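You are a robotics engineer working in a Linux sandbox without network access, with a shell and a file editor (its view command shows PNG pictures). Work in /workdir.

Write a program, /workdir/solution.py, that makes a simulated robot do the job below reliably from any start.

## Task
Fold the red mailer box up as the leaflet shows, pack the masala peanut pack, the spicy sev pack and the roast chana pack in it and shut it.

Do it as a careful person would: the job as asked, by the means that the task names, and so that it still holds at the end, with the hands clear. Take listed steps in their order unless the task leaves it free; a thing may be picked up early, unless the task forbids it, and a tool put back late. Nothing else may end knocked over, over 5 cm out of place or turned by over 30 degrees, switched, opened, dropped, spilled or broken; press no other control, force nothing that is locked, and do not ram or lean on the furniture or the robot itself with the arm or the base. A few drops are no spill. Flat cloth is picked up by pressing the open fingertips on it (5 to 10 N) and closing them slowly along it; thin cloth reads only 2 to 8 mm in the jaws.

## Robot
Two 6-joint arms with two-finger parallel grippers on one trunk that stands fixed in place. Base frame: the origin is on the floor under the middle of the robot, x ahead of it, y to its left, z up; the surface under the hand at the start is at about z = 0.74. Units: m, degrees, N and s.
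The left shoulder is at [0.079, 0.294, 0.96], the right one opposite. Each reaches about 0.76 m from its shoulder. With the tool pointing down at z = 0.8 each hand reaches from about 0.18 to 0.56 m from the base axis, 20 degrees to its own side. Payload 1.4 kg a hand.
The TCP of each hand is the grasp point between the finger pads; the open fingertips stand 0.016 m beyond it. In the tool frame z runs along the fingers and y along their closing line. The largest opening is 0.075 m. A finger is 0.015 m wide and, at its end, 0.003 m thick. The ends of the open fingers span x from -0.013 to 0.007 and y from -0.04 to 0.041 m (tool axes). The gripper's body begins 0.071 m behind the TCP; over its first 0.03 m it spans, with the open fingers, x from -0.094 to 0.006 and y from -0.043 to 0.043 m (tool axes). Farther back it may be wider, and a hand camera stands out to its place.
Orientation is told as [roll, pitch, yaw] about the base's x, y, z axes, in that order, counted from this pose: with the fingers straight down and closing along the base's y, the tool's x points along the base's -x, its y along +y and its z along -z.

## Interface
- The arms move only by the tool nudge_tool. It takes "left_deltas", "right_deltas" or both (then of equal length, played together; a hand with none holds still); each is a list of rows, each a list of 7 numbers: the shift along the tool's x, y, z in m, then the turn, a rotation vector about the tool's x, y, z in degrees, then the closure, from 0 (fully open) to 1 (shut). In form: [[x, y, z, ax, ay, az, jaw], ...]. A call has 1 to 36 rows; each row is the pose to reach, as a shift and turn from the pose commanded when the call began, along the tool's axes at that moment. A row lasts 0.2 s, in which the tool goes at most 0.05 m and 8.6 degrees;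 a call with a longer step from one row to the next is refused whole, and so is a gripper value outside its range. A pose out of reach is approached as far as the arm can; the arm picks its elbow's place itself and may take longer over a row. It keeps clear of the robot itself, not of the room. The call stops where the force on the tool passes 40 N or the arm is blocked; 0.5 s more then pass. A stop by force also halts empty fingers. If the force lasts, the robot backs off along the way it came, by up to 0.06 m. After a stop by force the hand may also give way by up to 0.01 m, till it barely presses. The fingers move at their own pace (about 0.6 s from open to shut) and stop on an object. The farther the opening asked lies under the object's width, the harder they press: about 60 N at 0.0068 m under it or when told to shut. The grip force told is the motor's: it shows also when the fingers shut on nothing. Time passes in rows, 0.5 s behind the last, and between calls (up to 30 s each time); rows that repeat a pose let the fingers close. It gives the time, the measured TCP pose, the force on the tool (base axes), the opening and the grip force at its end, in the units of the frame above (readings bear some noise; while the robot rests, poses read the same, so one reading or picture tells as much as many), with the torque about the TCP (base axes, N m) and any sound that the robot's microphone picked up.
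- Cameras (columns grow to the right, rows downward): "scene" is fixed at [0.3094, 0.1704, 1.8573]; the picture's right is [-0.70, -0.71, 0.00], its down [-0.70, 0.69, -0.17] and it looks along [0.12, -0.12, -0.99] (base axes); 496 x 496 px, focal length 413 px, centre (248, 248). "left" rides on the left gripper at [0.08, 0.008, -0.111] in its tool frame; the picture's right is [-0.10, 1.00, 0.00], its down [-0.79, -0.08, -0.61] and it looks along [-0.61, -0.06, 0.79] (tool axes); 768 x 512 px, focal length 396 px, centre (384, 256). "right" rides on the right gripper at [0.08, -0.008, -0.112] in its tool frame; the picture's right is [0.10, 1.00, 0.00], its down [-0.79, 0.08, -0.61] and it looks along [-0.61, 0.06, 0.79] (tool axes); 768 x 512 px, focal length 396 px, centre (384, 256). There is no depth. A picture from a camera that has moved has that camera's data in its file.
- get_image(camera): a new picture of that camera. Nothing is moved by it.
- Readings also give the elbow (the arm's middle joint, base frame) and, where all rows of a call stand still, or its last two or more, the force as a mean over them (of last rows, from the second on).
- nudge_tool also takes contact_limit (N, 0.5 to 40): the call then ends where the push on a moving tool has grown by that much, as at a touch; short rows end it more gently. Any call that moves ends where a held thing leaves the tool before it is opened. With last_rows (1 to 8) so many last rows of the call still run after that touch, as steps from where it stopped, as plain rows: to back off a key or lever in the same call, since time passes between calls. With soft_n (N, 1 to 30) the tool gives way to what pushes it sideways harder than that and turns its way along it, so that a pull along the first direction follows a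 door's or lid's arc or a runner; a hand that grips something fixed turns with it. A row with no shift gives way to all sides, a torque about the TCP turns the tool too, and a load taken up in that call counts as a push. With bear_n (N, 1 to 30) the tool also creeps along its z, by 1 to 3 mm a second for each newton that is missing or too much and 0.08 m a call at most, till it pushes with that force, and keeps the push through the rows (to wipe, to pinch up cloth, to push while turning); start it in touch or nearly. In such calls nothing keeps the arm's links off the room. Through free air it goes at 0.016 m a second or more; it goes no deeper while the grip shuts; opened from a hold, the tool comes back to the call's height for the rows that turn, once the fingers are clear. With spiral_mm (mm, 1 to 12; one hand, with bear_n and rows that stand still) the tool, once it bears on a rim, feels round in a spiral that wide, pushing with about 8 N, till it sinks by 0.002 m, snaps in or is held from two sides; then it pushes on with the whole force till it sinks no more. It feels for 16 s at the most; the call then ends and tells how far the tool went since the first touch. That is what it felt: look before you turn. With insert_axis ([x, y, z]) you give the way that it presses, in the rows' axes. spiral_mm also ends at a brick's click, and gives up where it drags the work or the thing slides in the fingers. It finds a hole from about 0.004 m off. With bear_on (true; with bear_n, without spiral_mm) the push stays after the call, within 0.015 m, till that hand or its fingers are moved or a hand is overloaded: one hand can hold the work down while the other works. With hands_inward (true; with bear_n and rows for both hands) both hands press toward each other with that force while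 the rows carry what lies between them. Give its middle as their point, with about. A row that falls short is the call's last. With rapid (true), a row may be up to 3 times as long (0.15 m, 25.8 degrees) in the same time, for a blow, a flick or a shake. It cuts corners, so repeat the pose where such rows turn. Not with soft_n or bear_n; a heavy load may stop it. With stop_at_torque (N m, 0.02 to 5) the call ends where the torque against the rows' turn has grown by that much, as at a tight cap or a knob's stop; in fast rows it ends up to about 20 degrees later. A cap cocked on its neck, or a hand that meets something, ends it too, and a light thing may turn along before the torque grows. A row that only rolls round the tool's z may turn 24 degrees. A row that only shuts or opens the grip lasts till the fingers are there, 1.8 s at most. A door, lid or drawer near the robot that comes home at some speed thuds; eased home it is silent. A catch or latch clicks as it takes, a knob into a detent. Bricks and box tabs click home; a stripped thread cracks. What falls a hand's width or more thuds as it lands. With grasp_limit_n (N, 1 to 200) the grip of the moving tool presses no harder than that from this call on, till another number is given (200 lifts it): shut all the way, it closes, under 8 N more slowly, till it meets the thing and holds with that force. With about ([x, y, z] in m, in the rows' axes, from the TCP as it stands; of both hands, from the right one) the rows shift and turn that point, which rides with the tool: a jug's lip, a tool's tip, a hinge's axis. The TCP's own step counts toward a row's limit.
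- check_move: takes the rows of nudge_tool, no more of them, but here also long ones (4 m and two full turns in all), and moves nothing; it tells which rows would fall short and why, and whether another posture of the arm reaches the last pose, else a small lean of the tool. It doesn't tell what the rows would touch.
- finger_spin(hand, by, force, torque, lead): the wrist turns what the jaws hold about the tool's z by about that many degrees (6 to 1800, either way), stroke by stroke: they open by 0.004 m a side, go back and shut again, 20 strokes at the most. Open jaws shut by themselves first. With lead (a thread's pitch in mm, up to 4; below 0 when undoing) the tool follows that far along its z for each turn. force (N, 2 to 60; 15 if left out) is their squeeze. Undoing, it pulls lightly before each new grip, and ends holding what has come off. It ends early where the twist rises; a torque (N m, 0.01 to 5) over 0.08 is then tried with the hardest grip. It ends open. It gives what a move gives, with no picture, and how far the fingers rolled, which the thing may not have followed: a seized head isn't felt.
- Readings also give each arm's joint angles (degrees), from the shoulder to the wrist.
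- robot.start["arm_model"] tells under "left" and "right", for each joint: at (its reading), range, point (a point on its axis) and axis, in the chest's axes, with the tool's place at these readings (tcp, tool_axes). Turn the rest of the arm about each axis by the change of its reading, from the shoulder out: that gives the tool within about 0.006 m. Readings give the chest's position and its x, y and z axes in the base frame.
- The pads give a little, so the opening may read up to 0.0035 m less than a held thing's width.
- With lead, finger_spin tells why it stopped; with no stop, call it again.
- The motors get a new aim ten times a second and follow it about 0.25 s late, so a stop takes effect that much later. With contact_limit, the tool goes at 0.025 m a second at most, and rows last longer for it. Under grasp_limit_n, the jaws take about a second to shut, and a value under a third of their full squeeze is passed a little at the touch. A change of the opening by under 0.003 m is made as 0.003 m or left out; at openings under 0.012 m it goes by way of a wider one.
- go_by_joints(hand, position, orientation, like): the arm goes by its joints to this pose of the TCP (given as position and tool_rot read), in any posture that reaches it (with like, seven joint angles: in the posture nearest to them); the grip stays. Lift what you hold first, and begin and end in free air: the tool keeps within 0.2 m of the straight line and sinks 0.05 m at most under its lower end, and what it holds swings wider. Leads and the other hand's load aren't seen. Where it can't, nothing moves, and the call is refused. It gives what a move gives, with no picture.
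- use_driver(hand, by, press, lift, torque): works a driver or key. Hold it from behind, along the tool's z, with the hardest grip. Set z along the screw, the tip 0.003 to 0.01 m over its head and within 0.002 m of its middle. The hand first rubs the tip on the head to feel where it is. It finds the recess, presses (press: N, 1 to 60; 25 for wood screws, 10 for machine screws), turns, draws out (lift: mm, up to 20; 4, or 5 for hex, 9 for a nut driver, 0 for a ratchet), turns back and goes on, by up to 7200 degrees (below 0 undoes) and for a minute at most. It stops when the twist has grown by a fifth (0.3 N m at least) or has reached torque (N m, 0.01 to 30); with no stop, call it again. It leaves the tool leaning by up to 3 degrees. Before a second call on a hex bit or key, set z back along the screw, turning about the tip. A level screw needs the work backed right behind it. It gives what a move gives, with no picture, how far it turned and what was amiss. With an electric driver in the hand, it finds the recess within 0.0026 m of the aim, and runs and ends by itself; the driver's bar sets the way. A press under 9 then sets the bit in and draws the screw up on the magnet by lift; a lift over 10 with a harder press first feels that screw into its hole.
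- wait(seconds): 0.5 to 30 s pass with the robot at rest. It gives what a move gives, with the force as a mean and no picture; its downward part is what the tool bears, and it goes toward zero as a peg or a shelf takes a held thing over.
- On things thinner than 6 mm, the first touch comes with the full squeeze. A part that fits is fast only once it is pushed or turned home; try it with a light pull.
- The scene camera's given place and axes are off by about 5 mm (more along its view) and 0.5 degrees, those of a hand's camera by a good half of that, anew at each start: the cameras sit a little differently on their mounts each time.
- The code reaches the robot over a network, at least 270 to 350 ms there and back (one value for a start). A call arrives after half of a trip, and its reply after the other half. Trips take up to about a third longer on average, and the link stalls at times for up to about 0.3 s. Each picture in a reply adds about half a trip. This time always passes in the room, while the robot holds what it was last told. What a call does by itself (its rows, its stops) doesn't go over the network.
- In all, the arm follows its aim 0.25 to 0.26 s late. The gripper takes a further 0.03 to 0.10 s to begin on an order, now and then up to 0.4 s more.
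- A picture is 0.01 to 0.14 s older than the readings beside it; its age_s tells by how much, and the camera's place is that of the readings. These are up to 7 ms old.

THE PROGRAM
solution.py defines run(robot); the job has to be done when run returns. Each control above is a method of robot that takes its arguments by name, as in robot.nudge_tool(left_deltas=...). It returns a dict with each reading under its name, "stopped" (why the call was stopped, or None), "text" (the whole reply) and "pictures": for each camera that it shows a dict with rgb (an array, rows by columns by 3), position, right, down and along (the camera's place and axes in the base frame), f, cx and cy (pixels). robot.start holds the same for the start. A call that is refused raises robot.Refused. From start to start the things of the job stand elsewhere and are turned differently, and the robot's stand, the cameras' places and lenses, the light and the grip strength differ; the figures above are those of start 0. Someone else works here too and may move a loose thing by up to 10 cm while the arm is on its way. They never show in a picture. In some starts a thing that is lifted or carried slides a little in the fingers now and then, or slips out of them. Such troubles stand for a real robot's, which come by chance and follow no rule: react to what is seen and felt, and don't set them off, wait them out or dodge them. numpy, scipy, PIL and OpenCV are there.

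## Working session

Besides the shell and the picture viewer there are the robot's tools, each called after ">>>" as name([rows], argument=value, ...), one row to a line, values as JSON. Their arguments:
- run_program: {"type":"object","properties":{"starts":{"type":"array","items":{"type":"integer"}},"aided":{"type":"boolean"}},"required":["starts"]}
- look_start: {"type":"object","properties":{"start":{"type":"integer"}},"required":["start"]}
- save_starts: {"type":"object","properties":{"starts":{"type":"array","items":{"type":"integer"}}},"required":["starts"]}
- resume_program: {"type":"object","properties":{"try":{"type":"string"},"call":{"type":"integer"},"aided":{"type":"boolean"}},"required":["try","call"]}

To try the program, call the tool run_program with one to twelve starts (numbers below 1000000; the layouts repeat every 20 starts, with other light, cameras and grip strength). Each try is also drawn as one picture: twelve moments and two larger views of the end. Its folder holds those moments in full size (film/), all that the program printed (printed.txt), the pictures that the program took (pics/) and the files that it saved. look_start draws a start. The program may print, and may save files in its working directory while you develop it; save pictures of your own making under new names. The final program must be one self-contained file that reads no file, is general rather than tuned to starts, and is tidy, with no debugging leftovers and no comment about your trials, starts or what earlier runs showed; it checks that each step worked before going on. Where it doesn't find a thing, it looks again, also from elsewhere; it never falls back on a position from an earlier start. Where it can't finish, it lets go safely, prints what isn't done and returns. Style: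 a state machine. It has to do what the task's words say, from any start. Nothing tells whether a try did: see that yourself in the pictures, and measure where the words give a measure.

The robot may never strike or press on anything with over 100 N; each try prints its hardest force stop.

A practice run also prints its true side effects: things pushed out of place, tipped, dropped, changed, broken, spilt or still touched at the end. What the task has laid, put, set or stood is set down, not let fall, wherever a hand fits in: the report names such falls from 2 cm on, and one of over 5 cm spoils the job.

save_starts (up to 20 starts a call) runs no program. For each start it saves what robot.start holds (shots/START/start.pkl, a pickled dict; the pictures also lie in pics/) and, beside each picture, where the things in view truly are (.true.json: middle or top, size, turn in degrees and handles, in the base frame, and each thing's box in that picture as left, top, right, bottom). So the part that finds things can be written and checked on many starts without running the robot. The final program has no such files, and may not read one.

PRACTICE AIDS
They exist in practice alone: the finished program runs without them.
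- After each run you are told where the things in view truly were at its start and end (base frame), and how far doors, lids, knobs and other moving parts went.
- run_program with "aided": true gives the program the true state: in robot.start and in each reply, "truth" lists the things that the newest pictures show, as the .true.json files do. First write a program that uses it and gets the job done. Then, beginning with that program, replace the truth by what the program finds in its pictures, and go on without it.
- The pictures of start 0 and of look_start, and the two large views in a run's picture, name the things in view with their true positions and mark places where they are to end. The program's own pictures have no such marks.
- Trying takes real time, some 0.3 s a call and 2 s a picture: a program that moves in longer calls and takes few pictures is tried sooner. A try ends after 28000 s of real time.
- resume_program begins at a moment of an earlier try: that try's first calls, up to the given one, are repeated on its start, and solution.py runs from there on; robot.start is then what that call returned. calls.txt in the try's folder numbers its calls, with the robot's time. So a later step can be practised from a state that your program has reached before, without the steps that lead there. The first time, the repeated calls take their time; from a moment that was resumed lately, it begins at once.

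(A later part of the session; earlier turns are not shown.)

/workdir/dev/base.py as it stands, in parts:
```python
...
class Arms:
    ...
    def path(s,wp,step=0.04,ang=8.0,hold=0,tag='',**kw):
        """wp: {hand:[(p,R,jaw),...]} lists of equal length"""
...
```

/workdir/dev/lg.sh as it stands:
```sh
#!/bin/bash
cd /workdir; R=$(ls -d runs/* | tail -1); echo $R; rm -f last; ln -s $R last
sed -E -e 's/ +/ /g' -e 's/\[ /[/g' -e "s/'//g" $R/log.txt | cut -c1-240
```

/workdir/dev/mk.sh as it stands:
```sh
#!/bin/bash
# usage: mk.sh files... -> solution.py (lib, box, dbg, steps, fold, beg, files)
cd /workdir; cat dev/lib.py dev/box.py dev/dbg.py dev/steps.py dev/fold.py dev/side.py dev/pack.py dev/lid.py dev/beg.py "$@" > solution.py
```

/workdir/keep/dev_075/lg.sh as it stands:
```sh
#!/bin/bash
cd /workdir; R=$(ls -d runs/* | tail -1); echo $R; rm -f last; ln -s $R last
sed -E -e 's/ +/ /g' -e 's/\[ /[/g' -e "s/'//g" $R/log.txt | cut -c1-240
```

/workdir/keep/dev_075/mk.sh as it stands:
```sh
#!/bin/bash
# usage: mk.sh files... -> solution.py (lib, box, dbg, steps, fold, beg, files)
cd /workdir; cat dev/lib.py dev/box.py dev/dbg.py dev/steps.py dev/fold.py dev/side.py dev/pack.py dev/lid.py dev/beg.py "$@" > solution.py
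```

```bash
cd /workdir; sed -n 371,720p src/d_job.py
```

```text
                return
            first = min(self.box.angles[name], 0) - (40 if wall == 'back' else 28)
            start, outward = aim(first, 0, 50), self.box.R @ (s * EY)
            self.arms.swing(**{hand: [start.shifted(55 * outward + 40 * EZ, gap=0)]})
            self.arms.move(hand, start.shifted(40 * outward + 8 * EZ), start, pace=25)
            self.arms.move(hand, *[aim(angle, 2.2) for angle in np.linspace(first + 25, 156, 13)], pace=18)
            self.arms.move(hand, aim(130), aim(100), aim(75, 0, 45), aim(60, 0, 95, 25), pace=22)
            self.arms.swing(**{hand: [self.box.aim((0, s * 210, 75), tool(-s * 85, 60), gap=OPEN)]})
            self.eyes.expect({name: 85}, 30)
            self.eyes.look(hand, 'scene')
        require(self.box.angles[name] > 70, f'the {name} does not stay in')

    def straighten_back(self):
        """Nudge the back wall forward, as the side only closes over upright walls."""
        def aim(x, y, z=36, push=0):
            return self.box.aim((x, y, z), tool(-82, 34, -75), -push * EX, gap=0)

        self.arms.swing(left=[aim(40, 190, 70), aim(90, 150, 45)])
        self.arms.move('left', aim(85, 76), aim(60, 76, push=3), pace=20, rest=1)
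        self.arms.move('left', aim(80, 76), aim(85, 150, 45), aim(40, 190, 70), pace=20)
        self.eyes.expect({'back': 86}, 4)

    def roll_side(self, hand):
        """Raise the side, while the other hand holds the box, and roll it over the ears."""
        arms, box, s, holder = self.arms, self.box, SIDE[hand], OTHER[hand]

        def leaning(lean):
            return rot(EX, -s * lean) @ tool(0, 65)

        def under(outer, top, inner, push, lean, gap):
            R, t = box.panel(f'{hand} inner', {f'{hand} outer': outer, f'{hand} top': top, f'{hand} inner': inner})
            return box.aim(R @ vec(0, s * 210, -5) + t, leaning(lean), push * R[:, 2], at=(0, -s * gap / 2, 16), gap=gap)

        def astride(y, z, gap, angle, push):
            return box.aim((8, s * y, z), leaning(0), push * vec(0, -s * cosd(angle), -sind(angle)),
                           at=(0, -s * gap / 2, 16), gap=gap)

        held = arms.aim[holder]
        level = held.but(push=(0, 0, 0))
        arms.swing(**{hand: [box.aim((20, s * 275, 70), leaning(52), gap=0)]})
        arms.move(holder, level, level.turned(box.world((0, -s * HALF_Y, 0)), rot(box.R @ EX, s * 13)), pace=15)
        arms.move(hand, box.aim((0, s * 255, 38), leaning(52)), box.aim((0, s * 205, 32), leaning(52)), pace=20)
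        arms.move(holder, level, held, pace=15)
        arms.move(hand, *[under(angle, 8, 8, 1.6, np.interp(angle, (30, 90), (52, 15)), np.interp(angle, (55, 90), (0, OPEN)))
                          for angle in np.linspace(25, 90, 6)], pace=20)
        arms.move(hand, *[under(90, top, 13, 2.5, lean, OPEN) for top, lean in ((25, 8), (45, 3), (65, 0))], pace=15)
        arms.move(hand, astride(43, 68, 75, 90, 2.5), astride(44, 52, 72, 110, 2.5), pace=8)
        arms.move(hand, *[astride(*row) for row in (
            (46, 46, 56, 117, 2.5), (51, 36, 47, 130, 2.5), (55, 28, 42, 141, 2.5), (60, 19, 37, 151, 2),
            (66, 11, 31, 159, 2))], pace=4, rest=1)
        arms.move(hand, astride(76, 10, 18, 170, 2), astride(85, 10, 9.6, 180, 0).but(gap=0), pace=4, rest=2)

    def seat_tabs(self, hand):
        """Squeeze the foot of the side a few times, so that its tabs drop into their slots."""
        self.arms.move(hand, self.at_side(hand, 10, 2))
        for gap in (15, 0, 15, 0, 15, 0):
            self.arms.jaws(hand, gap)
        thickness = self.arms.width(hand)
        self.arms.jaws(hand, thickness + 22)
        self.arms.move(hand, self.at_side(hand, 14), self.at_side(hand, 110))
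        require(thickness < 11, f'the {hand} side does not close')

    def close_side(self, hand):
        """Fold the ears in, roll the side over them and lock it."""
        arms, box = self.arms, self.box
        if hand == 'left':
            self.hold_front()
        else:
            self.hold_side(SIDE_POSE['right'], 15)
        self.fold_ear(hand, 'back')
        self.fold_ear(hand, 'front')
        if hand == 'left':
            self.straighten_back()
            arms.move('right', arms.aim['right'].turned(box.world((-HALF_X, 0, CARD / 2)), rot(box.R @ EY, 5)))
            self.eyes.expect({'front': 87}, 4)
        self.roll_side(hand)
        self.seat_tabs(hand)
        self.let_go(OTHER[hand])
        self.eyes.expect({f'{hand} outer': 90, f'{hand} top': 82, f'{hand} inner': 98,
                          f'{hand} front ear': 90, f'{hand} back ear': 90}, 0.5)
        self.eyes.expect({'front': 89, 'back': 89}, 1.5)
        self.inspect()

    def touch_top(self, hand, aim):
        """Set the fingertips on top of the hand's side; aim gives their aim for a place and height."""
        self.hover(hand, aim(12, 150).shifted(self.box.R @ vec(-30, 0, 0)), aim(0, 105))
        for across in (0, -5, 5, -10):
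            self.arms.move(hand, aim(across, 82), aim(across, 60).but(push=-EZ, pace=4), pace=20, rest=1)
            if self.box.local(self.arms.where(hand))[2] > 64:
                return
            self.arms.move(hand, aim(across, 82), pace=20)
        raise Trouble(f'the top of the {hand} side is not to be felt')

    def lock_side(self, hand):
        """Press on top of the side till its two tabs have clicked home."""
        s, clicks = SIDE[hand], 2 if hand == 'left' else 4
        self.touch_top(hand, lambda across, z: self.box.aim((5, s * (87 + across), z), tool(0, 72), gap=5))
        for force in (10, 20, 27, 33):
            self.lean(hand, force)
            if force >= 20 and self.arms.clicks >= clicks:
                break
        self.lift(hand)
        self.inspect()
        require(self.arms.clicks >= clicks, f'the tabs of the {hand} side have not clicked')

    # ---- the flaps of the lid

    def on_lid(self, panel, angles, point, R, push=(0, 0, 0), **more):
        """An aim in a panel's flat coordinates, with the tool turned as if the panel stood upright."""
        frame, shift = self.box.panel(panel, angles)
        return self.box.aim(frame @ vec(*point) + shift, frame @ rot(EY, 90) @ R, frame @ vec(*push), **more)

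    def wring(self, hand, aim, most, rest):
        """Pinch a flap, turn it over its crease and let it come back to where it rests."""
        arms = self.arms
        arms.swing(**{hand: [aim(0, 70).but(gap=52)]})
        arms.move(hand, aim(0), pace=30)
        arms.jaws(hand, 0, 30)
        arms.move(hand, *map(aim, np.r_[np.linspace(0, most, 15)[1:], np.linspace(most, rest, 7)[1:]]))
        arms.jaws(hand, 22)
        arms.move(hand, aim(rest, 52), pace=30)

    def fold_wing(self, hand):
        """Fold a wing so far onto the lid that it springs back to square."""
        s, name, R = SIDE[hand], f'{hand} wing', tool(-SIDE[hand] * 88, 13)

        def held(angle, out=0):
            return self.on_lid(name, {name: angle}, (184, s * (110 + out), CARD / 2), tool(-s * 90, 18))

        def astride(angle, gap, push=0, radius=39):
            along, normal = vec(0, s * cosd(angle), sind(angle)), vec(0, -s * sind(angle), cosd(angle))
            return self.on_lid('lid', {}, vec(184, s * 81.6, CARD / 2) + radius * along - CARD / 2 * normal, R,
                               push * normal, at=(0, -np.sign(R[0, 1]) * gap / 2, 16), gap=gap)

        if self.box.angles[name] < 30:
            self.wring(hand, held, 95, 50)
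            self.arms.move(hand, astride(20, 50, 0, 85), pace=25)
        else:
            self.arms.swing(**{hand: [astride(20, 50, 0, 85)]})
        self.arms.move(hand, astride(25, 50, 0, 55), pace=25)
        self.arms.move(hand, *[astride(*row) for row in (
            (45, 60, 0), (60, 62, 0.5), (75, 62, 1), (90, 58, 2), (105, 52, 2.5), (120, 44, 2), (135, 36, 1.5),
            (150, 26, 1), (168, 12, 0))], pace=12, rest=2)
        self.arms.move(hand, astride(150, 35), astride(120, 60), astride(90, 70), astride(70, 70, 0, 50),
                       astride(35, 70, 0, 88), pace=22)
        self.eyes.expect({name: 88}, 20)
        self.eyes.expect({'lid': self.box.angles['lid']}, 8)

    def fold_right_wing(self):
        self.hold_side(FLAP_POSE['right'], 12)
        self.fold_wing('right')
        self.park('right')
        self.carry('left', FLAP_POSE['left'])
        self.let_go('left')
        self.inspect()
        require(self.box.angles['right wing'] > 80, 'the right wing does not stay folded')

    def lay_box(self):
        """See to it that the box stands where its left flaps are folded and it is packed and shut."""
        if not self.is_at(FLAP_POSE['left'], 30):
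            self.hold_side(FLAP_POSE['left'], 0)
            self.let_go('left')
            self.inspect()

    def fold_left_wing(self):
        self.lay_box()
        self.hold_front(90)
        self.fold_wing('left')
        self.let_go('right')
        self.inspect()
        require(self.box.angles['left wing'] > 80, 'the left wing does not stay folded')

    def fold_tuck(self):
        """Fold the tuck flap only half, so that it will spring against the front wall and hold the lid."""
        lid = self.box.angles['lid']

        def held(angle, out=0):
            return self.on_lid('tuck', {'tuck': angle, 'lid': np.interp(angle, (0, 70), (lid, -28))},
                               (254 + out * sind(25), 54 + out * cosd(25), CARD / 2), tool(-90, 25))

        self.lay_box()
        self.hold_front(90)
        self.wring('left', held, 105, 54)
        self.eyes.expect({'tuck': 52}, 20)
        self.eyes.expect({'lid': lid}, 8)
        self.let_go('right')
        self.inspect()
        require(self.box.angles['tuck'] > 30, 'the tuck flap does not stay folded')

    # ---- packing

    def find_pack(self, name):
        """Find a pack, and look at it closely from a side that shows all of it."""
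        view = self.eyes.take('scene')
        places = pack_spot(name, view, view.eye(self.eyes.errors))[0]
        if len(places) < 300:
            view = self.eyes.take('right')
            places = pack_spot(name, view, view.eye(self.eyes.errors))[0]
        require(len(places) >= 300, f'the {name} is not to be seen')
        for azimuth, slope in ((80, 80), (45, 85), (100, 60), (10, 85)):
            aim = gaze(places.mean(0), azimuth, slope, 0, 300)
            if leeway('right', aim) > 2:
                self.arms.swing(right=[aim])
                view = self.eyes.take('right')
                pose = pack_pose(name, view, view.eye(self.eyes.errors))
                if pose:
                    return pose
        raise Trouble(f'the {name} is not in plain view')

    def pick(self, name):
        arms, (place, yaw) = self.arms, self.find_pack(name)
        grip = Aim(place + 5 * EZ, pack_grip(place, yaw))
        arms.swing(right=[grip.shifted(85 * EZ, gap=64)])
        view = self.eyes.take('right')
        again = pack_pose(name, view, view.eye(self.eyes.errors))
        if again:
            require(np.linalg.norm(again[0] - place) < 15, f'the {name} has been moved')
            grip = grip.but(point=again[0] + 5 * EZ)
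        arms.move('right', grip.shifted(27 * EZ), grip.but(pace=7), pace=25, rest=1)
        arms.jaws('right', 0, 16)
        require(abs(arms.width('right') - 41) < 5, f'the {name} is not between the fingers')
        arms.move('right', grip.shifted(15 * EZ, pace=8), grip.shifted(110 * EZ), holding=True)

    def in_box(self, y, z, **more):
        """The aim that leads the right hand into the box, past its lid."""
        return self.box.aim((np.interp(z, (20, 80, 125), (3, -4, -30)), y, z), tool(0, 65), **more)

    def stow(self, name):
        arms, y = self.arms, PLACES_IN_BOX[name]
        self.hover('right', self.in_box(y, 125))
        require(arms.width('right') > 30, f'the {name} has slipped from the fingers')
        arms.move('right', self.in_box(y, 80), self.in_box(y, 30), self.in_box(y, CARD + 4, push=-1.5 * EZ, pace=7),
                  pace=25, rest=1, holding=True)
        arms.jaws('right', arms.width('right') + 7)
        arms.move('right', self.in_box(y, 35, pace=10), self.in_box(y, 80), self.in_box(y, 125))

    def make_room(self):
        """Spread the two packs in the box apart with the backs of the fingers."""
        arms = self.arms
        self.hover('right', self.in_box(0, 125, gap=0))
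        arms.move('right', self.in_box(0, 80), self.in_box(0, 30), self.in_box(0, CARD + 4, pace=7), pace=25, rest=1)
        arms.move('right', *[self.in_box(0, CARD + 4, gap=gap) for gap in (12, 20, 28, 36, 44, 52, 52, 44)])
        arms.move('right', self.in_box(0, 35, pace=10), self.in_box(0, 80), self.in_box(0, 125))

    def is_packed(self, name):
        self.arms.swing(right=[gaze(self.box.origin, 50, 78, 0, 290)])
        view = self.eyes.take('right')
        places = pack_spot(name, view, view.eye(self.eyes.errors))[0]
        return len(places) > 300 and np.all(np.abs(self.box.local(places.mean(0))[:2]) < (45, 80))

    def pack(self, name):
        if not PLACES_IN_BOX[name]:
            self.make_room()
        self.park('right')
        self.pick(name)
        self.stow(name)
        require(self.is_packed(name), f'the {name} is not in the box')

    # ---- shutting

    def shut(self):
        """Bring the lid down in the fork of the open fingers, which bends the tuck flap in behind the front wall."""
        arms, box = self.arms, self.box

        def fork(lid):
            return rot(EY, np.interp(lid, (0, 45), (8, -10))) @ tool(-90, np.interp(lid, (0, 50), (45, 60)))

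        def on_tuck(lid, tuck, push=0, off=0):
            R, t = box.panel('tuck', {'lid': lid, 'tuck': tuck})
            return box.aim(R @ vec(270.7, 10, -1 - off) + t, fork(lid), push * R[:, 2], at=(0, -30, 16), gap=60)

        def on_top(lid, push, gap=OPEN):
            R, t = box.panel('lid', {'lid': lid})
            return box.aim(R @ vec(185.7, 10, -1) + t, fork(lid), push * R[:, 2], at=(0, gap / 2, 16), gap=gap)

        self.inspect()
        self.lay_box()
        self.touch_top('right', lambda across, z: box.aim((15, -87.5 - across, z), rot(EX, 35) @ tool(0, 75), gap=0))
        self.lean('right', 10)
        self.lean('right', 20)
        require(box.local(arms.where('right'))[2] > 58, 'the finger has slid off the right side')
        lid, tuck = box.angles['lid'], box.angles['tuck']
        first = on_tuck(lid, tuck, off=22)
        arms.swing(left=[first.shifted(box.R @ vec(0, 110, 45), gap=60), first.shifted(35 * EZ)])
        arms.move('left', first, pace=20)
        arms.move('left', *[on_tuck(*row) for row in ((lid, tuck, 0.5), (0, tuck + 4, 1), (15, 60, 1.5), (28, 70, 2.2))], pace=12)
        arms.move('left', *[on_tuck(*row) for row in ((36, 82, 3), (42, 95, 3.6), (47, 106, 4), (52, 113, 4))], pace=10)
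        arms.move('left', on_tuck(58, 113, 4), on_tuck(66, 108, 4), pace=8)
        arms.move('left', on_top(72, 3.5, 68), on_top(80, 4), on_top(88, 6), pace=8)
        arms.move('left', on_top(90, 12), pace=8, rest=2)
        arms.move('left', on_top(88, 0), on_top(70, 0), on_top(70, 0).shifted(60 * EZ, pace=30), pace=8)
        self.lift('right')
        self.eyes.expect({'lid': 88, 'tuck': 88}, 30)
        self.inspect()
        require(box.angles['back'] + box.angles['lid'] > 175, 'the lid does not stay shut')

    def back_off(self):
        """After trouble: let go, draw the hands out and up, and look at the box afresh."""
        arms = self.arms
        for hand in HANDS:
            arms.settle(hand)
            arms.jaws(hand, min(OPEN, max(arms.width(hand) + 10, 15)))
            here = arms.here(hand)
            out = here.shifted(-50 * here.R[:, 2])
            arms.move(hand, out, out.shifted(max(0, TABLE + 200 - out.point[2]) * EZ), pace=20)
        self.inspect(slip=15)


# ------------------------------------------------------------------------------- state machine

STATES = {
    'find the blank': Job.survey,
    'lay the blank ready': Job.place_blank,
    'prop the lid up': Job.prop_lid,
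    'fold the front wall': Job.fold_front,
    'fold the back wall': Job.fold_back,
    'turn the box': Job.turn_box,
    'close the left side': lambda job: job.close_side('left'),
    'lock the left side': lambda job: job.lock_side('left'),
    'close the right side': lambda job: job.close_side('right'),
    'lock the right side': lambda job: job.lock_side('right'),
    'fold the right wing': Job.fold_right_wing,
    'fold the left wing': Job.fold_left_wing,
    'fold the tuck flap': Job.fold_tuck,
    **{f'pack the {name}': lambda job, name=name: job.pack(name) for name in TINTS},
    'shut the lid': Job.shut}
TRIES = 3


def run(robot):
    job, waiting = Job(robot), list(STATES)
    while waiting and job.failures < TRIES:
        try:
            if job.failures:
                job.back_off()
            STATES[waiting[0]](job)
            waiting, job.failures = waiting[1:], 0
        except Trouble as trouble:
            print(f'Could not {waiting[0]}: {trouble}')
            job.failures += 1
    print('Not done: ' + ', '.join(waiting) if waiting else 'The box is folded, packed and shut.')
```

```bash
cd /workdir; cat t/hook.py t/mk.sh t/sum.py t/lk.py t/ed.py t/lg.sh t/dryall.sh
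```

```text
# ================================================================= development hooks (not in the final file)
import inspect as _inspect, pickle as _pickle, time as _time, traceback as _tb
np.set_printoptions(precision=1,suppress=True,linewidth=250)
_LOG=open('log.txt','w'); CTX={'n':0,'truth':{},'lags':[],'looks':[]}
def log(*a): print(*a,file=_LOG); _LOG.flush()
TN={'front wall':'front','back wall':'back','lid':'lid','tuck flap':'tuck'}
for _s in HANDS:
    for _a,_b in(('front ear','front ear'),('back ear','back ear'),('outer wall','outer'),('wall top','top'),('inner wall','inner'),('lid wing','wing')): TN[f'{_s} {_a}']=f'{_s} {_b}'
SHORT={n:(n.split()[0][0].upper()+''.join(w[0] for w in n.split()[1:]) if ' ' in n else n) for n in CREASES}
def _tag():
    f=_inspect.currentframe().f_back.f_back; out=[]
    while f:
        if f.f_code.co_qualname.startswith('Job.') and '<' not in f.f_code.co_qualname: out.append(f'{f.f_code.co_name}:{f.f_lineno-JOB0}')
        f=f.f_back
    return '/'.join(out[:2])
class Counted:
    def __init__(s,robot): s._r=robot
    def __getattr__(s,k):
        v=getattr(s._r,k)
        if k in('start','Refused'): return v
        def call(**a):
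            CTX['n']+=1; r=v(**a)
            if k=='get_image':
                CTX['truth'].update({t['name']:t for t in r.get('truth') or []})
            else:
                CTX['truth']={}
                ex={k:v for k,v in r.items() if not any(k==h+'_'+x for h in HANDS for x in ('position','tool_rot','wrist_force','wrist_torque','grip_width','grip_force','joint angles','elbow')) and k not in('text','time','truth','pictures','chest position','chest axes') and 'allow a turn' not in k and 'mean force' not in k and k!='stops so far' and v}
                if ex: log('  !',CTX['n'],_tag(),str(ex)[:260])
            return r
        return call
def true_box():
    T=CTX['truth']; ang={TN[n[15:]]:t['now'] for n,t in T.items() if 'now' in t}; b=T.get('red mailer box'); box=CTX['job'].box
    return ang,(vec(b['centre'][0]*1000,b['centre'][1]*1000,box.pose[2]+(b['yaw']+90-box.pose[2]+90)%180-90,b['tilt']) if b else None)
def peek(cam='scene',tag=''):
    if not CFG.get('aided',1): return
    CTX['job'].eyes.robot.get_image(camera=cam); ang,b=true_box()
    log('  SEE',f"#{CTX['n']}",tag,b,' '.join(f'{SHORT[k]}{v:.0f}' for k,v in ang.items() if abs(v)>.6))
_play,_look,_take,_fit,_jaws=Arms.play,Eyes.look,Eyes.take,Eyes.fit,Arms.jaws
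def play(self,paths,**o):
    tag=_tag(); before={h:read_joints(self.reading,h) for h in HANDS}; sent=dict(self.sent); rows={h:self.rows(h,a,o.get('pace',40),o.get('bend',8)) for h,a in paths.items()}
    try: return _play(self,paths,**o)
    finally:
        box=CTX['job'].box; free=_inspect.currentframe().f_back.f_code.co_name=='swing'
        for h in paths:
            w=self.where(h); e=box.R.T@(w-self.aim[h].point); q,qc=read_joints(self.reading,h),inverse(h,*self.sent[h])
            CTX['lags'].append(dict(hand=h,tag=tag,free=free,q=q,before=before[h],path=np.array([inverse(h,*sent[h])]+[inverse(h,p,R) for p,R,_ in rows[h]]),push=self.aim[h].push,F=self.reading[h+'_wrist_force'],qi=inverse(h,*read_pose(self.reading,h))))
            log(f"{'s' if free else 'm'} #{CTX['n']} {tag} {h[0]} at{box.local(w).round().astype(int)} e{e.round().astype(int)} w{self.width(h):.0f}")
        for k,cam in CFG.get('peek',{}).items():
            if not free and tag.startswith(k): peek(cam if cam!='hand' else list(paths)[0],tag)
def jaws(self,hand,*a):
    r=_jaws(self,hand,*a); log(f"j #{CTX['n']} {_tag()} {hand[0]} {a} w{self.width(hand):.1f}"); return r
def take(self,camera):
    v=_take(self,camera); v.n=CTX['n']; return v
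def fit(self,views,prior,spread):
    r=_fit(self,views,prior,spread); CTX['match']=CTX.get('match','')+f' {r[0]:.2f}'
    CTX['looks'].append(dict(views=[(v.n,v.camera,{k:x for k,x in v.reading.items() if k not in('pictures','arm_model','truth','text')}) for v in views],prior=prior,spread=spread,cov=self.covariance,state=r[1],match=r[0],truth=true_box(),tag=_tag())); return r
def look(self,*c,**k):
    CTX['match']=''; unsure=[n for n,d in self.doubt.items() if d>3.01]
    try: return _look(self,*c,**k)
    finally:
        ang,b=true_box(); A=self.box.angles
        s=' '.join(f'{SHORT[n]}{A[n]:.0f}'+(f'({ang[n]:.0f})' if n in ang and abs(ang[n]-A[n])>2 else '')+(f'~{self.doubt[n]:.0f}' if self.doubt[n]>3.5 else '') for n in CREASES if n in unsure or n in ang and abs(ang[n]-A[n])>5)
        log(f"L #{CTX['n']} {_tag()} {''.join(x[0] for x in c)}{CTX['match']} {self.box.pose.round().astype(int)}",'' if b is None else f'd{self.box.pose-b[:3]}'+(f' tilt{b[3]}' if b[3] else ''),s)
Arms.play,Eyes.look,Eyes.take,Eyes.fit,Arms.jaws=play,look,take,fit,jaws
def _dump(job):
    plain=lambda o:{k:v for k,v in vars(o).items() if k not in('robot','arms','box','eyes','views')}
    a=plain(job.arms); a['aim']={h:vars(x) for h,x in a['aim'].items()}; a['reading']={k:v for k,v in a['reading'].items() if k not in('pictures','arm_model')}
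    return dict(n=CTX['n'],arms=a,box=plain(job.box),eyes=plain(job.eyes),job=plain(job))
_init,_run=Job.__init__,run
def init(self,robot):
    _init(self,robot); CTX['job']=self
    if CFG.get('resume'):
        d=_pickle.load(open('/workdir/runs/%s/state%d.pkl'%CFG['resume'][:2],'rb')); CTX['n']=d['n']
        for o,k in((self.arms,'arms'),(self.box,'box'),(self.eyes,'eyes'),(self,'job')): vars(o).update(d[k])
        self.arms.aim={h:Aim(**x) for h,x in self.arms.aim.items()}; self.failures=0; exec(CFG.get('set',''))
Job.__init__=init
def _wrap(k,name,step):
    def go(job):
        log(f"== {k} {name} #{CTX['n']} t{job.arms.reading['time']:.0f} real{_time.time()-T0:.0f}")
        if k not in CTX.setdefault('dumped',set()): _pickle.dump(_dump(job),open(f'state{k}.pkl','wb')); CTX['dumped'].add(k)
        if k>CFG.get('last',99): raise StopIteration
        try: step(job)
        except Trouble as t: log('  TROUBLE',t); raise
    return go
T0=_time.time()
for _k,(_n,_f) in enumerate(list(STATES.items())):
    STATES[_n]=_wrap(_k,_n,_f)
    if CFG.get('resume') and _k<CFG['resume'][-1]: del STATES[_n]
TRIES=CFG.get('tries',TRIES)
def run(robot):
    try: _run(Counted(robot)); log('END')
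    except StopIteration: log('STOP')
    except Exception: log(_tb.format_exc()); raise
    finally:
        j=CTX['job']; log(f"t{j.arms.reading['time']:.0f} real{_time.time()-T0:.0f} calls{CTX['n']} off",j.arms.offset['left'],j.arms.offset['right'])
        _pickle.dump({k:CTX[k] for k in('lags','looks')},open('data.pkl','wb'))
#!/bin/bash
# mk.sh "dict(last=3, resume=('076_start0',4), peek={'flick':'hand'})" [extra.py] -> solution.py with hooks;  mk.sh final -> without
cd /workdir; cat src/*.py > solution.py
if [ "$1" != final ]; then
  printf "\n\nCFG=%s\nJOB0=%d\n" "${1:-{\}}" $(cat src/[abc]*.py | wc -l) >> solution.py
  [ -n "$2" ] && cat "$2" >> solution.py
  cat t/hook.py >> solution.py
fi
python -c "compile(open('solution.py').read(),'s','exec')"
"""sum.py N [M]: short summary of the logs of runs N..M"""
import sys,glob,re
lo=int(sys.argv[1]); hi=int(sys.argv[2]) if len(sys.argv)>2 else 999
for d in sorted(glob.glob('/workdir/runs/*')):
    n=int(d.split('/')[-1][:3])
    if not lo<=n<=hi: continue
    print('#####',d.split('/')[-1]); st=''; cl=0
    try: lines=open(d+'/log.txt').read().split('\n')
    except OSError: continue
    for l in lines:
        l=re.sub(r' +',' ',l).replace('[ ','[').replace("'",'')
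        if l.startswith('=='): st=l.split(' t')[0] if 0 else re.sub(r'== (\d+) .* (#\d+).*',r'<\1 \2>',l); print(st,end=' '); continue
        show=False
        if l.startswith('L'):
            m=re.search(r' [slr]+((?: \d\.\d\d)+)',l); ms=[float(x) for x in m[1].split()] if m else [0]
            dd=re.search(r'd\[([^\]]*)\]',l); e=[abs(float(x)) for x in dd[1].split()] if dd else [0,0,0]
            bad=[x for x in re.findall(r'(\w+?)(-?\d+)\((-?\d+)\)',l) if abs(int(x[1])-int(x[2]))>(14 if x[0][-1]=='e' else 7)]
            show=len(ms)>1 or ms[-1]<0.65 or max(e[:2])>7 or e[2]>3 or bad
        elif l.startswith(' !'): show='click' not in l and 'left the tool' not in l; l=l[:170]
        elif l[:2] in('m ','s '):
            e=[abs(int(x)) for x in re.search(r' e\[([^\]]*)\]',l)[1].split()]; show=max(e)>(22 if l[0]=='m' else 12)
        elif l.startswith('j') or l.startswith(' SEE'): show=False
        else: show=bool(l.strip())
        if show: print("\n "+l[:200],end="")
    print()
"""lk.py RUN N..: overlays of the looks that end at these call numbers"""
exec(open('/workdir/t/h.py').read())
def load_view(run,n,cam,reading,off=0):
    f=f'{run}/pics/{n+off:03d}_{cam}'
    pic=json.load(open(f+'.json')); pic['rgb']=cv2.imread(f+'.png')[...,::-1]
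    return View(cam,pic,reading)
def looks_of(run):
    run=sorted(glob.glob(f'/workdir/runs/{run}*'))[-1]; L=pickle.load(open(run+'/data.pkl','rb'))['looks']
    have={os.path.basename(f)[:-4] for f in glob.glob(run+'/pics/*.png')}
    off=max(range(0,200),key=lambda o:sum(f'{n+o:03d}_{c}' in have for l in L for n,c,_ in l['views']))
    return run,L,off
def views_of(run,l,off):
    V=[load_view(run,n,c,r,off) for n,c,r in l['views']]
    for v in V: v.mask_robot(l['prior'])
    return V
if __name__=='__main__':
    run,L,off=looks_of(sys.argv[1]); ims=[]
    for n in map(int,sys.argv[2:]):
        l=[l for l in L if l['views'][-1][0]==n][-1]
        ims+=[overlay(v,l['state'],label=str(n)) for v in views_of(run,l,off)]
    sheet(ims,3,0.6)
def edit(p,*pairs):
    p='/workdir/src/'+{'a':'a_arms','b':'b_box','c':'c_see','d':'d_job'}[p]+'.py'; s=open(p).read()
    for a,b in pairs:
        if isinstance(a,tuple):
            i=s.index(a[0]); j=s.index(a[1],i); s=s[:i]+b+s[j:]
        else:
            assert a in s,a
            s=s.replace(a,b)
    open(p,'w').write(s)
#!/bin/bash
# lg.sh [run prefix]: print a run's log
cd /workdir; R=$(ls -d runs/${1}* | tail -1); echo $R; rm -f last; ln -s $R last
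sed -E -e 's/ +/ /g' -e 's/\[ /[/g' -e "s/'//g" $R/log.txt | cut -c1-260
#!/bin/bash
cd /workdir; (FAST=1 python t/dry.py 0,1,2,3,4,5,6,7,8,9 $@ > /tmp/d1.txt &  FAST=1 python t/dry.py 10,11,12,13,14,15,16,17,18,19 $@ > /tmp/d2.txt; wait)
cat /tmp/d1.txt /tmp/d2.txt | python -c "
import sys,re,collections
B=collections.defaultdict(list)
for l in sys.stdin:
    p=l.split(); m=re.findall(r'(\S+-(?:pack|tray)):(\d+)',l)
    for k,v in m: B[p[1],k].append((int(v),int(p[0])))
    for k in('MARGIN','GAP','CHEST'):
        for v in re.findall(k+r'\(?(-?\d+)',l): B[p[1],k].append((int(v),int(p[0])))
    if 'TROUBLE' in l or p[1]=='shove': print(l.strip())
for k,v in B.items():
    if min(v)[0]<(28 if k[1]=='GAP' else 3 if k[1]=='MARGIN' else 10): print(*k,sorted(v)[:3])
"
```

```bash
cd /workdir; t/mk.sh "dict(tries=1,resume=('084_start2',13))"; ls runs/084_start2 | head -30; grep '==' runs/084_start2/log.txt
```

```text
calls.txt
data.pkl
film
film.png
log.txt
pics
printed.txt
solution.py
state10.pkl
state11.pkl
state12.pkl
state13.pkl
state6.pkl
state7.pkl
state8.pkl
state9.pkl
== 6 close the left side #128 t253 real205
== 7 lock the left side #180 t353 real353
== 8 close the right side #193 t374 real372
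== 9 lock the right side #244 t468 real497
== 10 fold the right wing #257 t488 real516
== 11 fold the left wing #292 t550 real602
== 12 fold the tuck flap #320 t599 real673
== 13 pack the masala peanut pack #340 t639 real731
```

>>> resume_program(try="084_start2", call=340, aided=true)

```text
start 2: the program ran to its end; ended at 788 s after 80 calls; force stops 0; side effects: none; picture: runs/085_start2/film.png
truly, at the start (base frame, m): red mailer box middle [0.372, 0.15, 0.741], turned -62.0 degrees; masala peanut pack middle [0.359, -0.179, 0.757], turned -78.0 degrees; red mailer box inside top [0.376, 0.152, 0.743], turned -62.0 degrees; spicy sev pack middle [0.432, -0.159, 0.757], turned -75.0 degrees; roast chana pack middle [0.506, -0.14, 0.757], turned -72.0 degrees; pack tray middle [0.432, -0.159, 0.747], turned -75.0 degrees; red mailer box front wall middle [0.294, 0.109, 0.741], turned to 0.0 degrees (shut 90.0, open 0.0); red mailer box right front ear middle [0.348, 0.008, 0.741], turned to -0.0 degrees (shut 90.0, open 0.0); red mailer box left front ear middle [0.241, 0.211, 0.741], turned to -0.0 degrees (shut 90.0, open 0.0); red mailer box right inner wall middle [0.464, -0.024, 0.741], turned to 0.0 degrees (shut 90.0, open 0.0); red mailer box right outer wall middle [0.431, 0.039, 0.741], turned to -0.0 degrees (shut 90.0, open 0.0); red mailer box left outer wall middle [0.314, 0.262, 0.741], turned to -0.0 degrees (shut 90.0, open 0.0); red mailer box back wall middle [0.451, 0.192, 0.741], turned to -0.0 degrees (shut 90.0, open 0.0); red mailer box right wall top middle [0.448, 0.007, 0.741], turned to 0.0 degrees (shut 90.0, open 0.0); red mailer box left wall top middle [0.297, 0.293, 0.741], turned to 0.0 degrees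 (shut 90.0, open 0.0); red mailer box right back ear middle [0.504, 0.089, 0.741], turned to 0.0 degrees (shut 90.0, open 0.0)
truly, at the end (base frame, m): red mailer box middle [0.413, 0.068, 0.741], turned -65.0 degrees; pack tray middle [0.432, -0.159, 0.747], turned -75.0 degrees; red mailer box right wall top middle [0.451, -0.014, 0.806], turned to 94.7 degrees (shut 90.0, open 0.0); red mailer box right outer wall middle [0.453, -0.017, 0.774], turned to 89.6 degrees (shut 90.0, open 0.0); red mailer box right lid wing middle [0.449, -0.007, 0.78], turned to 88.2 degrees (shut 90.0, open 0.0); red mailer box right inner wall middle [0.45, -0.011, 0.774], turned to 85.6 degrees (shut 90.0, open 0.0); red mailer box front wall middle [0.361, 0.043, 0.774], turned to 89.2 degrees (shut 90.0, open 0.0); red mailer box tuck flap middle [0.364, 0.045, 0.773], turned to 88.4 degrees (shut 90.0, open 0.0); red mailer box left wall top middle [0.374, 0.149, 0.807], turned to 82.1 degrees (shut 90.0, open 0.0); red mailer box lid middle [0.413, 0.068, 0.804], turned to 91.2 degrees (shut 90.0, open 0.0); red mailer box left outer wall middle [0.373, 0.152, 0.774], turned to 89.6 degrees (shut 90.0, open 0.0); red mailer box left inner wall middle [0.376, 0.146, 0.775], turned to 97.2 degrees (shut 90.0, open 0.0); red mailer box left lid wing middle [0.378, 0.143, 0.78], turned to 89.1 degrees (shut 90.0, open 0.0); red mailer box back wall middle [0.463, 0.092, 0.774], turned to 91.1 degrees (shut 90.0, open 0.0)
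truly, parts that move: red mailer box front wall turns from 90 (shut) to 0 (open) degrees: 0 at the start, 0 to 90.2 on the way, 89.2 at the end; red mailer box right front ear turns from 90 (shut) to 0 (open) degrees: -0 at the start, -27.8 to 164.2 on the way, 89.5 at the end; red mailer box left front ear turns from 90 (shut) to 0 (open) degrees: -0 at the start, -26.6 to 164 on the way, 89.5 at the end; red mailer box right inner wall turns from 90 (shut) to 0 (open) degrees: 0 at the start, 0 to 109.3 on the way, 85.6 at the end; red mailer box right outer wall turns from 90 (shut) to 0 (open) degrees: -0 at the start, -0 to 90.4 on the way, 89.6 at the end; red mailer box left outer wall turns from 90 (shut) to 0 (open) degrees: -0 at the start, -0 to 90.4 on the way, 89.6 at the end; red mailer box back wall turns from 90 (shut) to 0 (open) degrees: -0 at the start, -0 to 92.4 on the way, 91.1 at the end; red mailer box right wall top turns from 90 (shut) to 0 (open) degrees: 0 at the start, 0 to 99.2 on the way, 94.7 at the end
Could not shut the lid: the lid does not stay shut
Not done: shut the lid
```

```bash
cd /workdir; t/lg.sh 085 | cut -c1-200 | tail -50; cat t/h.py
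```

```text
j #365 pick:590/pack:625 r (0, 16) w41.0
m #366 pick:592/pack:625 r at[-81 -211 113] e[-2 0 -5] w41
s #367 hover:86/stow:600 r at[-33 -34 124] e[-3 -1 -1] w41
L #369 hover:87/stow:600 sr 0.86 [418 72 27] d[6.1 4.8 1.5] 
m #370 stow:602/pack:626 r at[-2 -33 5] e[-5 0 -2] w41
j #371 stow:604/pack:626 r (48.0,) w48.1
m #372 stow:605/pack:626 r at[-28 -31 123] e[2 2 -2] w48
s #373 is_packed:616/pack:627 r at[1 -2 1] e[1 -2 1] w75
== 15 pack the roast chana pack #374 t698 real677
s #375 hover:86/make_room:610 r at[-31 0 121] e[-1 0 -4] w0
L #377 hover:87/make_room:610 sr 0.84 [418 72 27] d[6. 4.7 1.6] 
m #378 make_room:611/pack:623 r at[4 1 10] e[1 1 3] w0
m #379 make_room:612/pack:623 r at[4 1 9] e[1 1 2] w44
m #380 make_room:613/pack:623 r at[-28 0 122] e[2 0 -3] w44
s #381 park:75/pack:624 r at[-205 -217 205] e[2 0 0] w75
s #383 find_pack:573/pick:581 r at[-9 -218 21] e[-2 0 -1] w75
s #385 pick:583/pack:625 r at[-8 -227 95] e[-2 -2 1] w64
m #387 pick:589/pack:625 r at[-6 -229 12] e[0 -3 3] w64
j #388 pick:590/pack:625 r (0, 16) w41.0
m #389 pick:592/pack:625 r at[-7 -226 112] e[-1 0 -7] w41
s #390 hover:86/stow:600 r at[-31 0 119] e[-1 0 -6] w41
L #392 hover:87/stow:600 sr 0.83 [418 72 26] d[5.2 4. 1.5] 
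m #393 stow:602/pack:626 r at[-2 -1 6] e[-5 -1 -1] w41
j #394 stow:604/pack:626 r (48.0,) w48.1
m #395 stow:605/pack:626 r at[-28 0 121] e[2 0 -4] w48
s #396 is_packed:616/pack:627 r at[0 2 0] e[0 2 0] w75
== 16 shut the lid #397 t741 real720
s #398 park:75/inspect:78 l at[139 341 206] e[0 -1 1] w75
s #398 park:75/inspect:78 r at[-204 -217 204] e[3 0 -1] w75
L #401 inspect:79/shut:646 slr 0.90 [419 72 26] d[5.5 3.7 1.4] 
s #402 hover:86/touch_top:456 r at[13 -88 106] e[-2 0 1] w0
L #404 hover:87/touch_top:456 sr 0.85 [419 72 26] d[5.6 4. 1.4] 
m #405 touch_top:458/shut:648 r at[15 -87 68] e[0 0 8] w0
m #406 lean:103/shut:649 r at[14 -90 66] e[0 -2 -2] w0
m #407 lean:103/shut:650 r at[14 -92 64] e[-1 -2 -3] w0
s #408 shut:654 l at[121 11 242] e[-1 1 1] w60
m #409 shut:655 l at[121 10 204] e[0 0 -3] w60
m #410 shut:656 l at[-34 12 158] e[-1 2 -2] w60
m #411 shut:657 l at[-43 12 100] e[-2 2 3] w60
m #412 shut:658 l at[-46 12 76] e[3 2 4] w60
m #413 shut:659 l at[-1 14 71] e[6 4 -1] w75
m #414 shut:660 l at[-4 16 66] e[3 6 -3] w75
m #415 shut:661 l at[-2 12 148] e[0 2 -3] w74
m #416 lift:100/shut:662 r at[13 -89 104] e[-1 2 -4] w0
s #417 park:75/inspect:78 l at[137 343 205] e[0 1 0] w74
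s #417 park:75/inspect:78 r at[-202 -217 204] e[5 1 -1] w75
L #420 inspect:79/shut:664 slr 0.91 [417 71 26] d[4.1 3.3 0.9] lid73(91) tuck88~30 Lw83(89) Rt82(95) Ri98(86)
 TROUBLE the lid does not stay shut
END
t786 real792 calls420 off [-1.1 0.2 -0.1 0.1 -0.9 1.5] [1. 0.1 -0. -1.9 1.8 2.3]
"""offline harness for the final-form source"""
import sys,pickle,glob,json,os,time
for f in sorted(glob.glob('/workdir/src/*.py')): exec(compile(open(f).read(),f,'exec'))
np.set_printoptions(precision=1,suppress=True,linewidth=200)
TN={'front wall':'front','back wall':'back','lid':'lid','tuck flap':'tuck'}
for _s in HANDS:
    for _a,_b in(('front ear','front ear'),('back ear','back ear'),('outer wall','outer'),('wall top','top'),('inner wall','inner'),('lid wing','wing')): TN[f'{_s} {_a}']=f'{_s} {_b}'
def truth_of(start):
    T={}
    for f in glob.glob(f'/workdir/shots/{start}/pics/*.true.json'):
        d=json.load(open(f))
        for t in (d if isinstance(d,list) else d.get('things',d)): T[t['name']]=t
    return T
class Still:
    class Refused(Exception): pass
    def __init__(s,start): s.start=start
    def get_image(s,camera): return s.start
def still(st):
    r=Still(pickle.load(open(f'/workdir/shots/{st}/start.pkl','rb'))); a=Arms(r); b=Box(0,0,0); return r,a,b,Eyes(r,a,b)
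def overlay(view,state,play=0,label=''):
    im=np.clip(view.rgb[...,::-1]*(1-0.35*view.hidden[...,None]*vec(1,1,0)),0,255).astype(np.uint8).copy()
    eye=view.eye(state,play); _,_,u,n=Shape(state).edges(view,eye); off,ok=view.red_ends(u,n,3)
    for p,o,g in zip(u,off,ok): cv2.circle(im,tuple(int(v*16) for v in p),24 if view.scale>1 else 10,(0,255,0) if g and abs(o)<2 else (255,0,255),-1,shift=4)
    if view.camera!='scene': im=im[::-1,::-1].copy()
    else: im=np.pad(im,((8,8),(136,136),(0,0)))
    cv2.putText(im,label,(5,22),0,0.7,(0,255,255),2); return im
def sheet(ims,cols,scale,out='/tmp/m.png'):
    while len(ims)%cols: ims.append(ims[0]*0)
    cv2.imwrite(out,cv2.resize(np.vstack([np.hstack(ims[i:i+cols]) for i in range(0,len(ims),cols)]),None,fx=scale,fy=scale,interpolation=cv2.INTER_AREA))
```

```bash
cd /workdir; python t/lk.py 085 420 401
```

```text
(no output)
```

View /tmp/m.png

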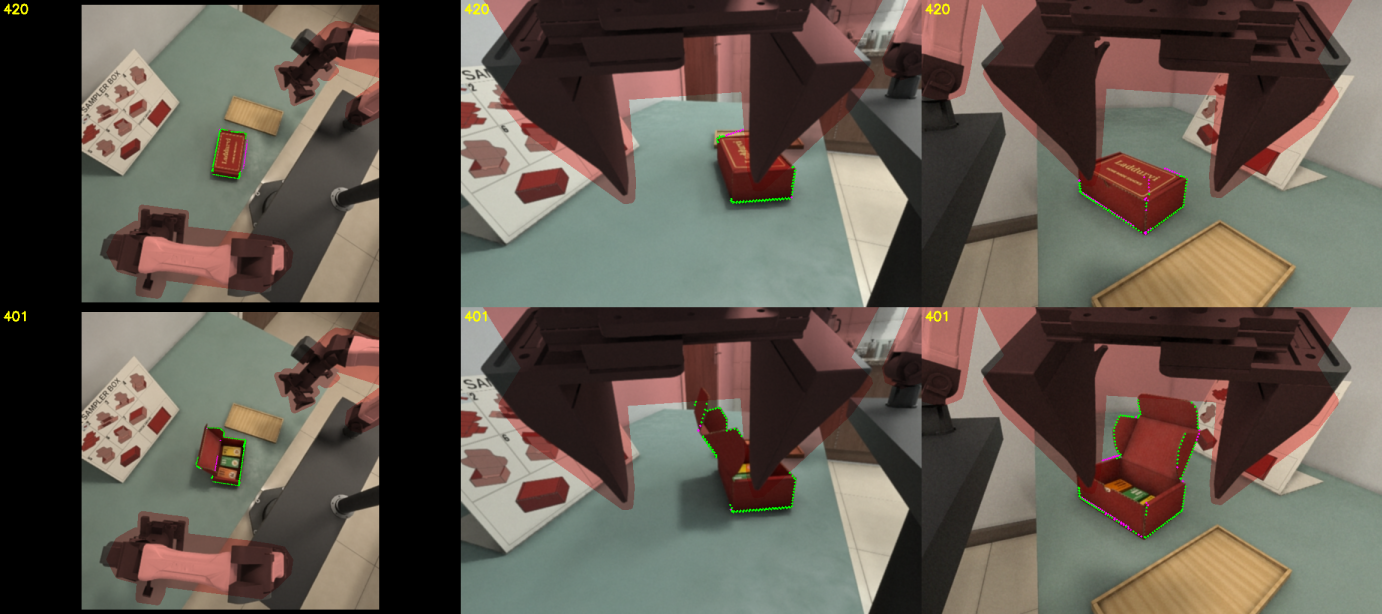

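```bash
cd /workdir; t/lg.sh 084 | grep -E '^(L|==| !)' | cut -c1-190
```

```text
== 6 close the left side #128 t253 real205
L #131 hover:87/hold_front:338 sr 0.83 [401 191 13] d[1. 4. 0.7] Rfe-22(-27)
L #142 fold_ear:380/close_side:440 ls 0.90 [400 189 13] d[0.8 2. 0.9] tilt1.0 front82 Lbe90(86)~26 Rfe-22(-27)
L #149 fold_ear:380/close_side:441 ls 0.89 [399 189 13] d[0.4 2. 1.1] tilt1.0 Lfe87(84)~28 Lbe93(86)~23 Rfe-22(-27)
 ! 170 seat_tabs:427/close_side:447 {heard: click, click}
L #180 inspect:79/close_side:452 slr 0.91 [404 188 12] d[4. 4.4 0.1] Rfe-23
== 7 lock the left side #180 t353 real353
L #183 hover:87/touch_top:456 sl 0.92 [404 188 12] d[4.1 4.3 0. ] Rfe-23
L #193 inspect:79/lock_side:473 slr 0.90 [404 188 12] d[4. 3.8 0.2] Rfe-23
== 8 close the right side #193 t374 real372
L #196 hover:87/hold_side:350 sl 0.87 [404 188 12] d[3.8 4. 0.1] 
L #201 carry:117/hold_side:353 sr 0.88 [376 190 -3] d[2.8 3.6 0.4] 
L #210 fold_ear:380/close_side:440 rs 0.83 [375 191 -3] d[3.3 3.6 -0. ] Rbe79~25
L #217 fold_ear:380/close_side:441 rs 0.79 [375 191 -3] d[3.3 4. -0.1] Rfe85~30 Rbe78~22
L #244 inspect:79/close_side:452 slr 0.80 [379 194 -2] d[5.5 3.6 0.6] 
== 9 lock the right side #244 t468 real497
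L #247 hover:87/touch_top:456 sr 0.76 [383 193 -2] d[9.2 3.5 0.7] 
 ! 248 touch_top:458/lock_side:467 {heard: click, click}
L #257 inspect:79/lock_side:473 slr 0.73 [380 194 -2] d[6.4 3.5 0.7] 
== 10 fold the right wing #257 t488 real516
L #260 hover:87/hold_side:350 sl 0.77 [381 193 -2] d[7.2 3. 0.5] 
L #265 carry:117/hold_side:353 sr 0.87 [413 144 -19] d[4.7 2.2 0.8] 
L #285 carry:117/fold_right_wing:523 sr 0.93 [412 71 27] d[5.7 4. 1.2] lid-40 Rw88
L #292 inspect:79/fold_right_wing:525 slr 0.92 [411 72 27] d[5.3 4.5 1.1] 
== 11 fold the left wing #292 t550 real602
L #295 hover:87/hold_front:338 sr 0.86 [411 72 27] d[4.8 5. 1. ] 
L #320 inspect:79/fold_left_wing:540 slr 0.95 [416 71 26] d[5.3 4.2 1.3] front89 lid-38 Lw87
== 12 fold the tuck flap #320 t599 real673
L #323 hover:87/hold_front:338 sr 0.85 [416 71 26] d[4.9 4.4 1.3] 
L #340 inspect:79/fold_tuck:557 slr 0.92 [418 71 26] d[6.2 4.1 1.4] front89 lid-31 tuck50
== 13 pack the masala peanut pack #340 t639 real731
```

```bash
cd /workdir; python t/lk.py 084 217 257
```

```text
Traceback (most recent call last):
  File "/workdir/t/lk.py", line 20, in <module>
    ims+=[overlay(v,l['state'],label=str(n)) for v in views_of(run,l,off)]
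                                                      ~~~~~~~~^^^^^^^^^^^
  File "/workdir/t/lk.py", line 13, in views_of
    V=[load_view(run,n,c,r,off) for n,c,r in l['views']]
       ~~~~~~~~~^^^^^^^^^^^^^^^
  File "/workdir/t/lk.py", line 5, in load_view
    pic=json.load(open(f+'.json')); pic['rgb']=cv2.imread(f+'.png')[...,::-1]
                  ~~~~^^^^^^^^^^^
FileNotFoundError: [Errno 2] No such file or directory: '/workdir/runs/084_start2/pics/290_scene.json'
```

View /tmp/m.png

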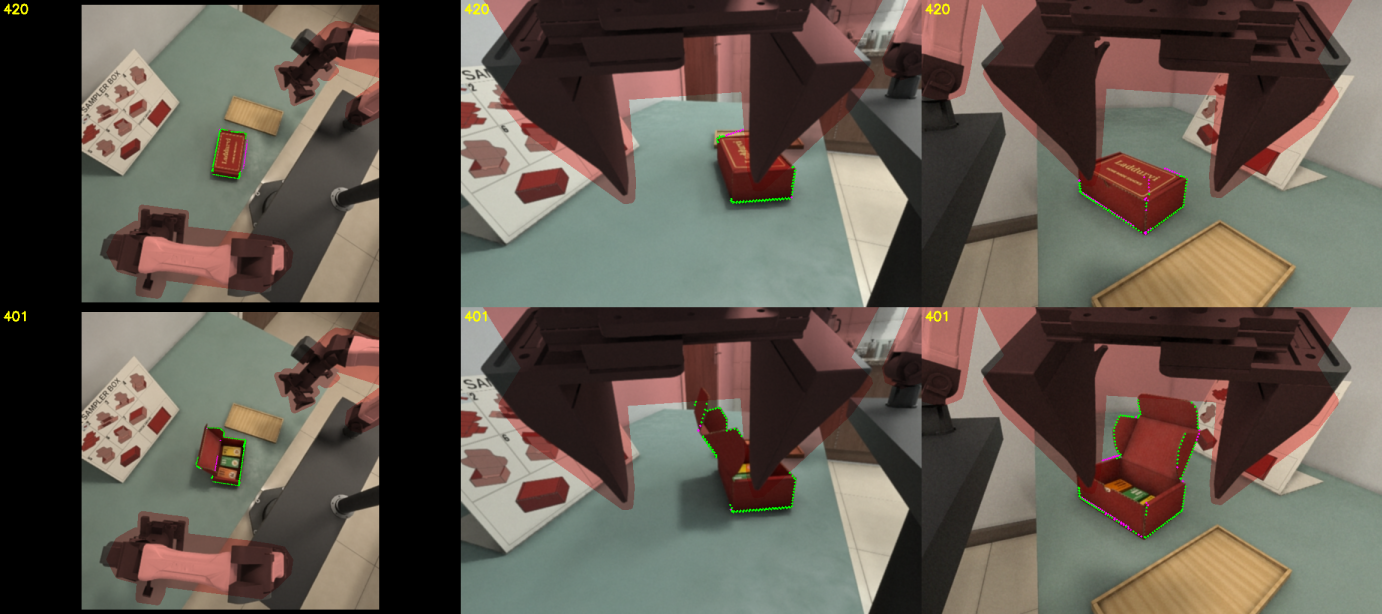

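```bash
cd /workdir; ls runs/084_start2/pics | grep png | tr '\n' ' '; echo; head -5 runs/084_start2/calls.txt | cut -c1-150; sed -n '128,135p' runs/084_start2/calls.txt | cut -c1-100; ls runs/083_start2/pics | grep png | wc -l
```

```text
159_right.png 161_scene.png 162_right.png 166_right.png 173_left.png 174_scene.png 180_left.png 181_scene.png 198_left.png 207_left.png 213_scene.png 214_left.png 215_right.png 217_scene.png 218_left.png 221_left.png 223_left.png 226_scene.png 227_left.png 228_right.png 230_scene.png 231_left.png 235_scene.png 236_right.png 238_left.png 244_right.png 245_scene.png 251_right.png 252_scene.png 264_right.png 273_right.png 278_scene.png 279_left.png 280_right.png 282_scene.png 283_right.png 286_right.png 288_right.png 291_scene.png 292_left.png 293_right.png 295_scene.png 296_left.png 300_scene.png 301_right.png 303_left.png 311_right.png 313_right.png 316_right.png 318_right.png 321_scene.png 322_right.png 327_scene.png 328_left.png 329_right.png 331_scene.png 332_right.png 336_right.png 344_left.png 346_left.png 349_left.png 351_left.png 356_scene.png 357_left.png 358_right.png 360_scene.png 361_right.png 365_right.png 377_scene.png 378_left.png 379_right.png 
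1 1.4 s go_by_joints
2 2.5 s go_by_joints
3 6.0 s nudge_tool
4 6.3 s get_image
5 9.6 s nudge_tool
128 254.8 s get_image
129 257.8 s nudge_tool
130 258.2 s get_image
131 258.7 s get_image
132 261.6 s nudge_tool
133 265.1 s nudge_tool
134 267.7 s nudge_tool
135 268.1 s get_image
53
```

```bash
cd /workdir; python - <<'E'
s=open('t/lk.py').read()
s=s.replace("""    f=f'{run}/pics/{n+off:03d}_{cam}'""","""    f=off[n]; assert f.endswith(cam)""")
s=s.replace("""    have={os.path.basename(f)[:-4] for f in glob.glob(run+'/pics/*.png')}
    off=max(range(0,200),key=lambda o:sum(f'{n+o:03d}_{c}' in have for l in L for n,c,_ in l['views']))
""","""    have=sorted((f[:-4] for f in glob.glob(run+'/pics/*.png')),key=lambda f:int(os.path.basename(f).split('_')[0]))
    calls=[int(l.split()[0]) for l in open(run+'/calls.txt') if 'get_image' in l]
    off=dict(zip(calls[::-1],have[::-1]))
""")
open('t/lk.py','w').write(s)
E
python t/lk.py 084 217 257
```

```text
(no output)
```

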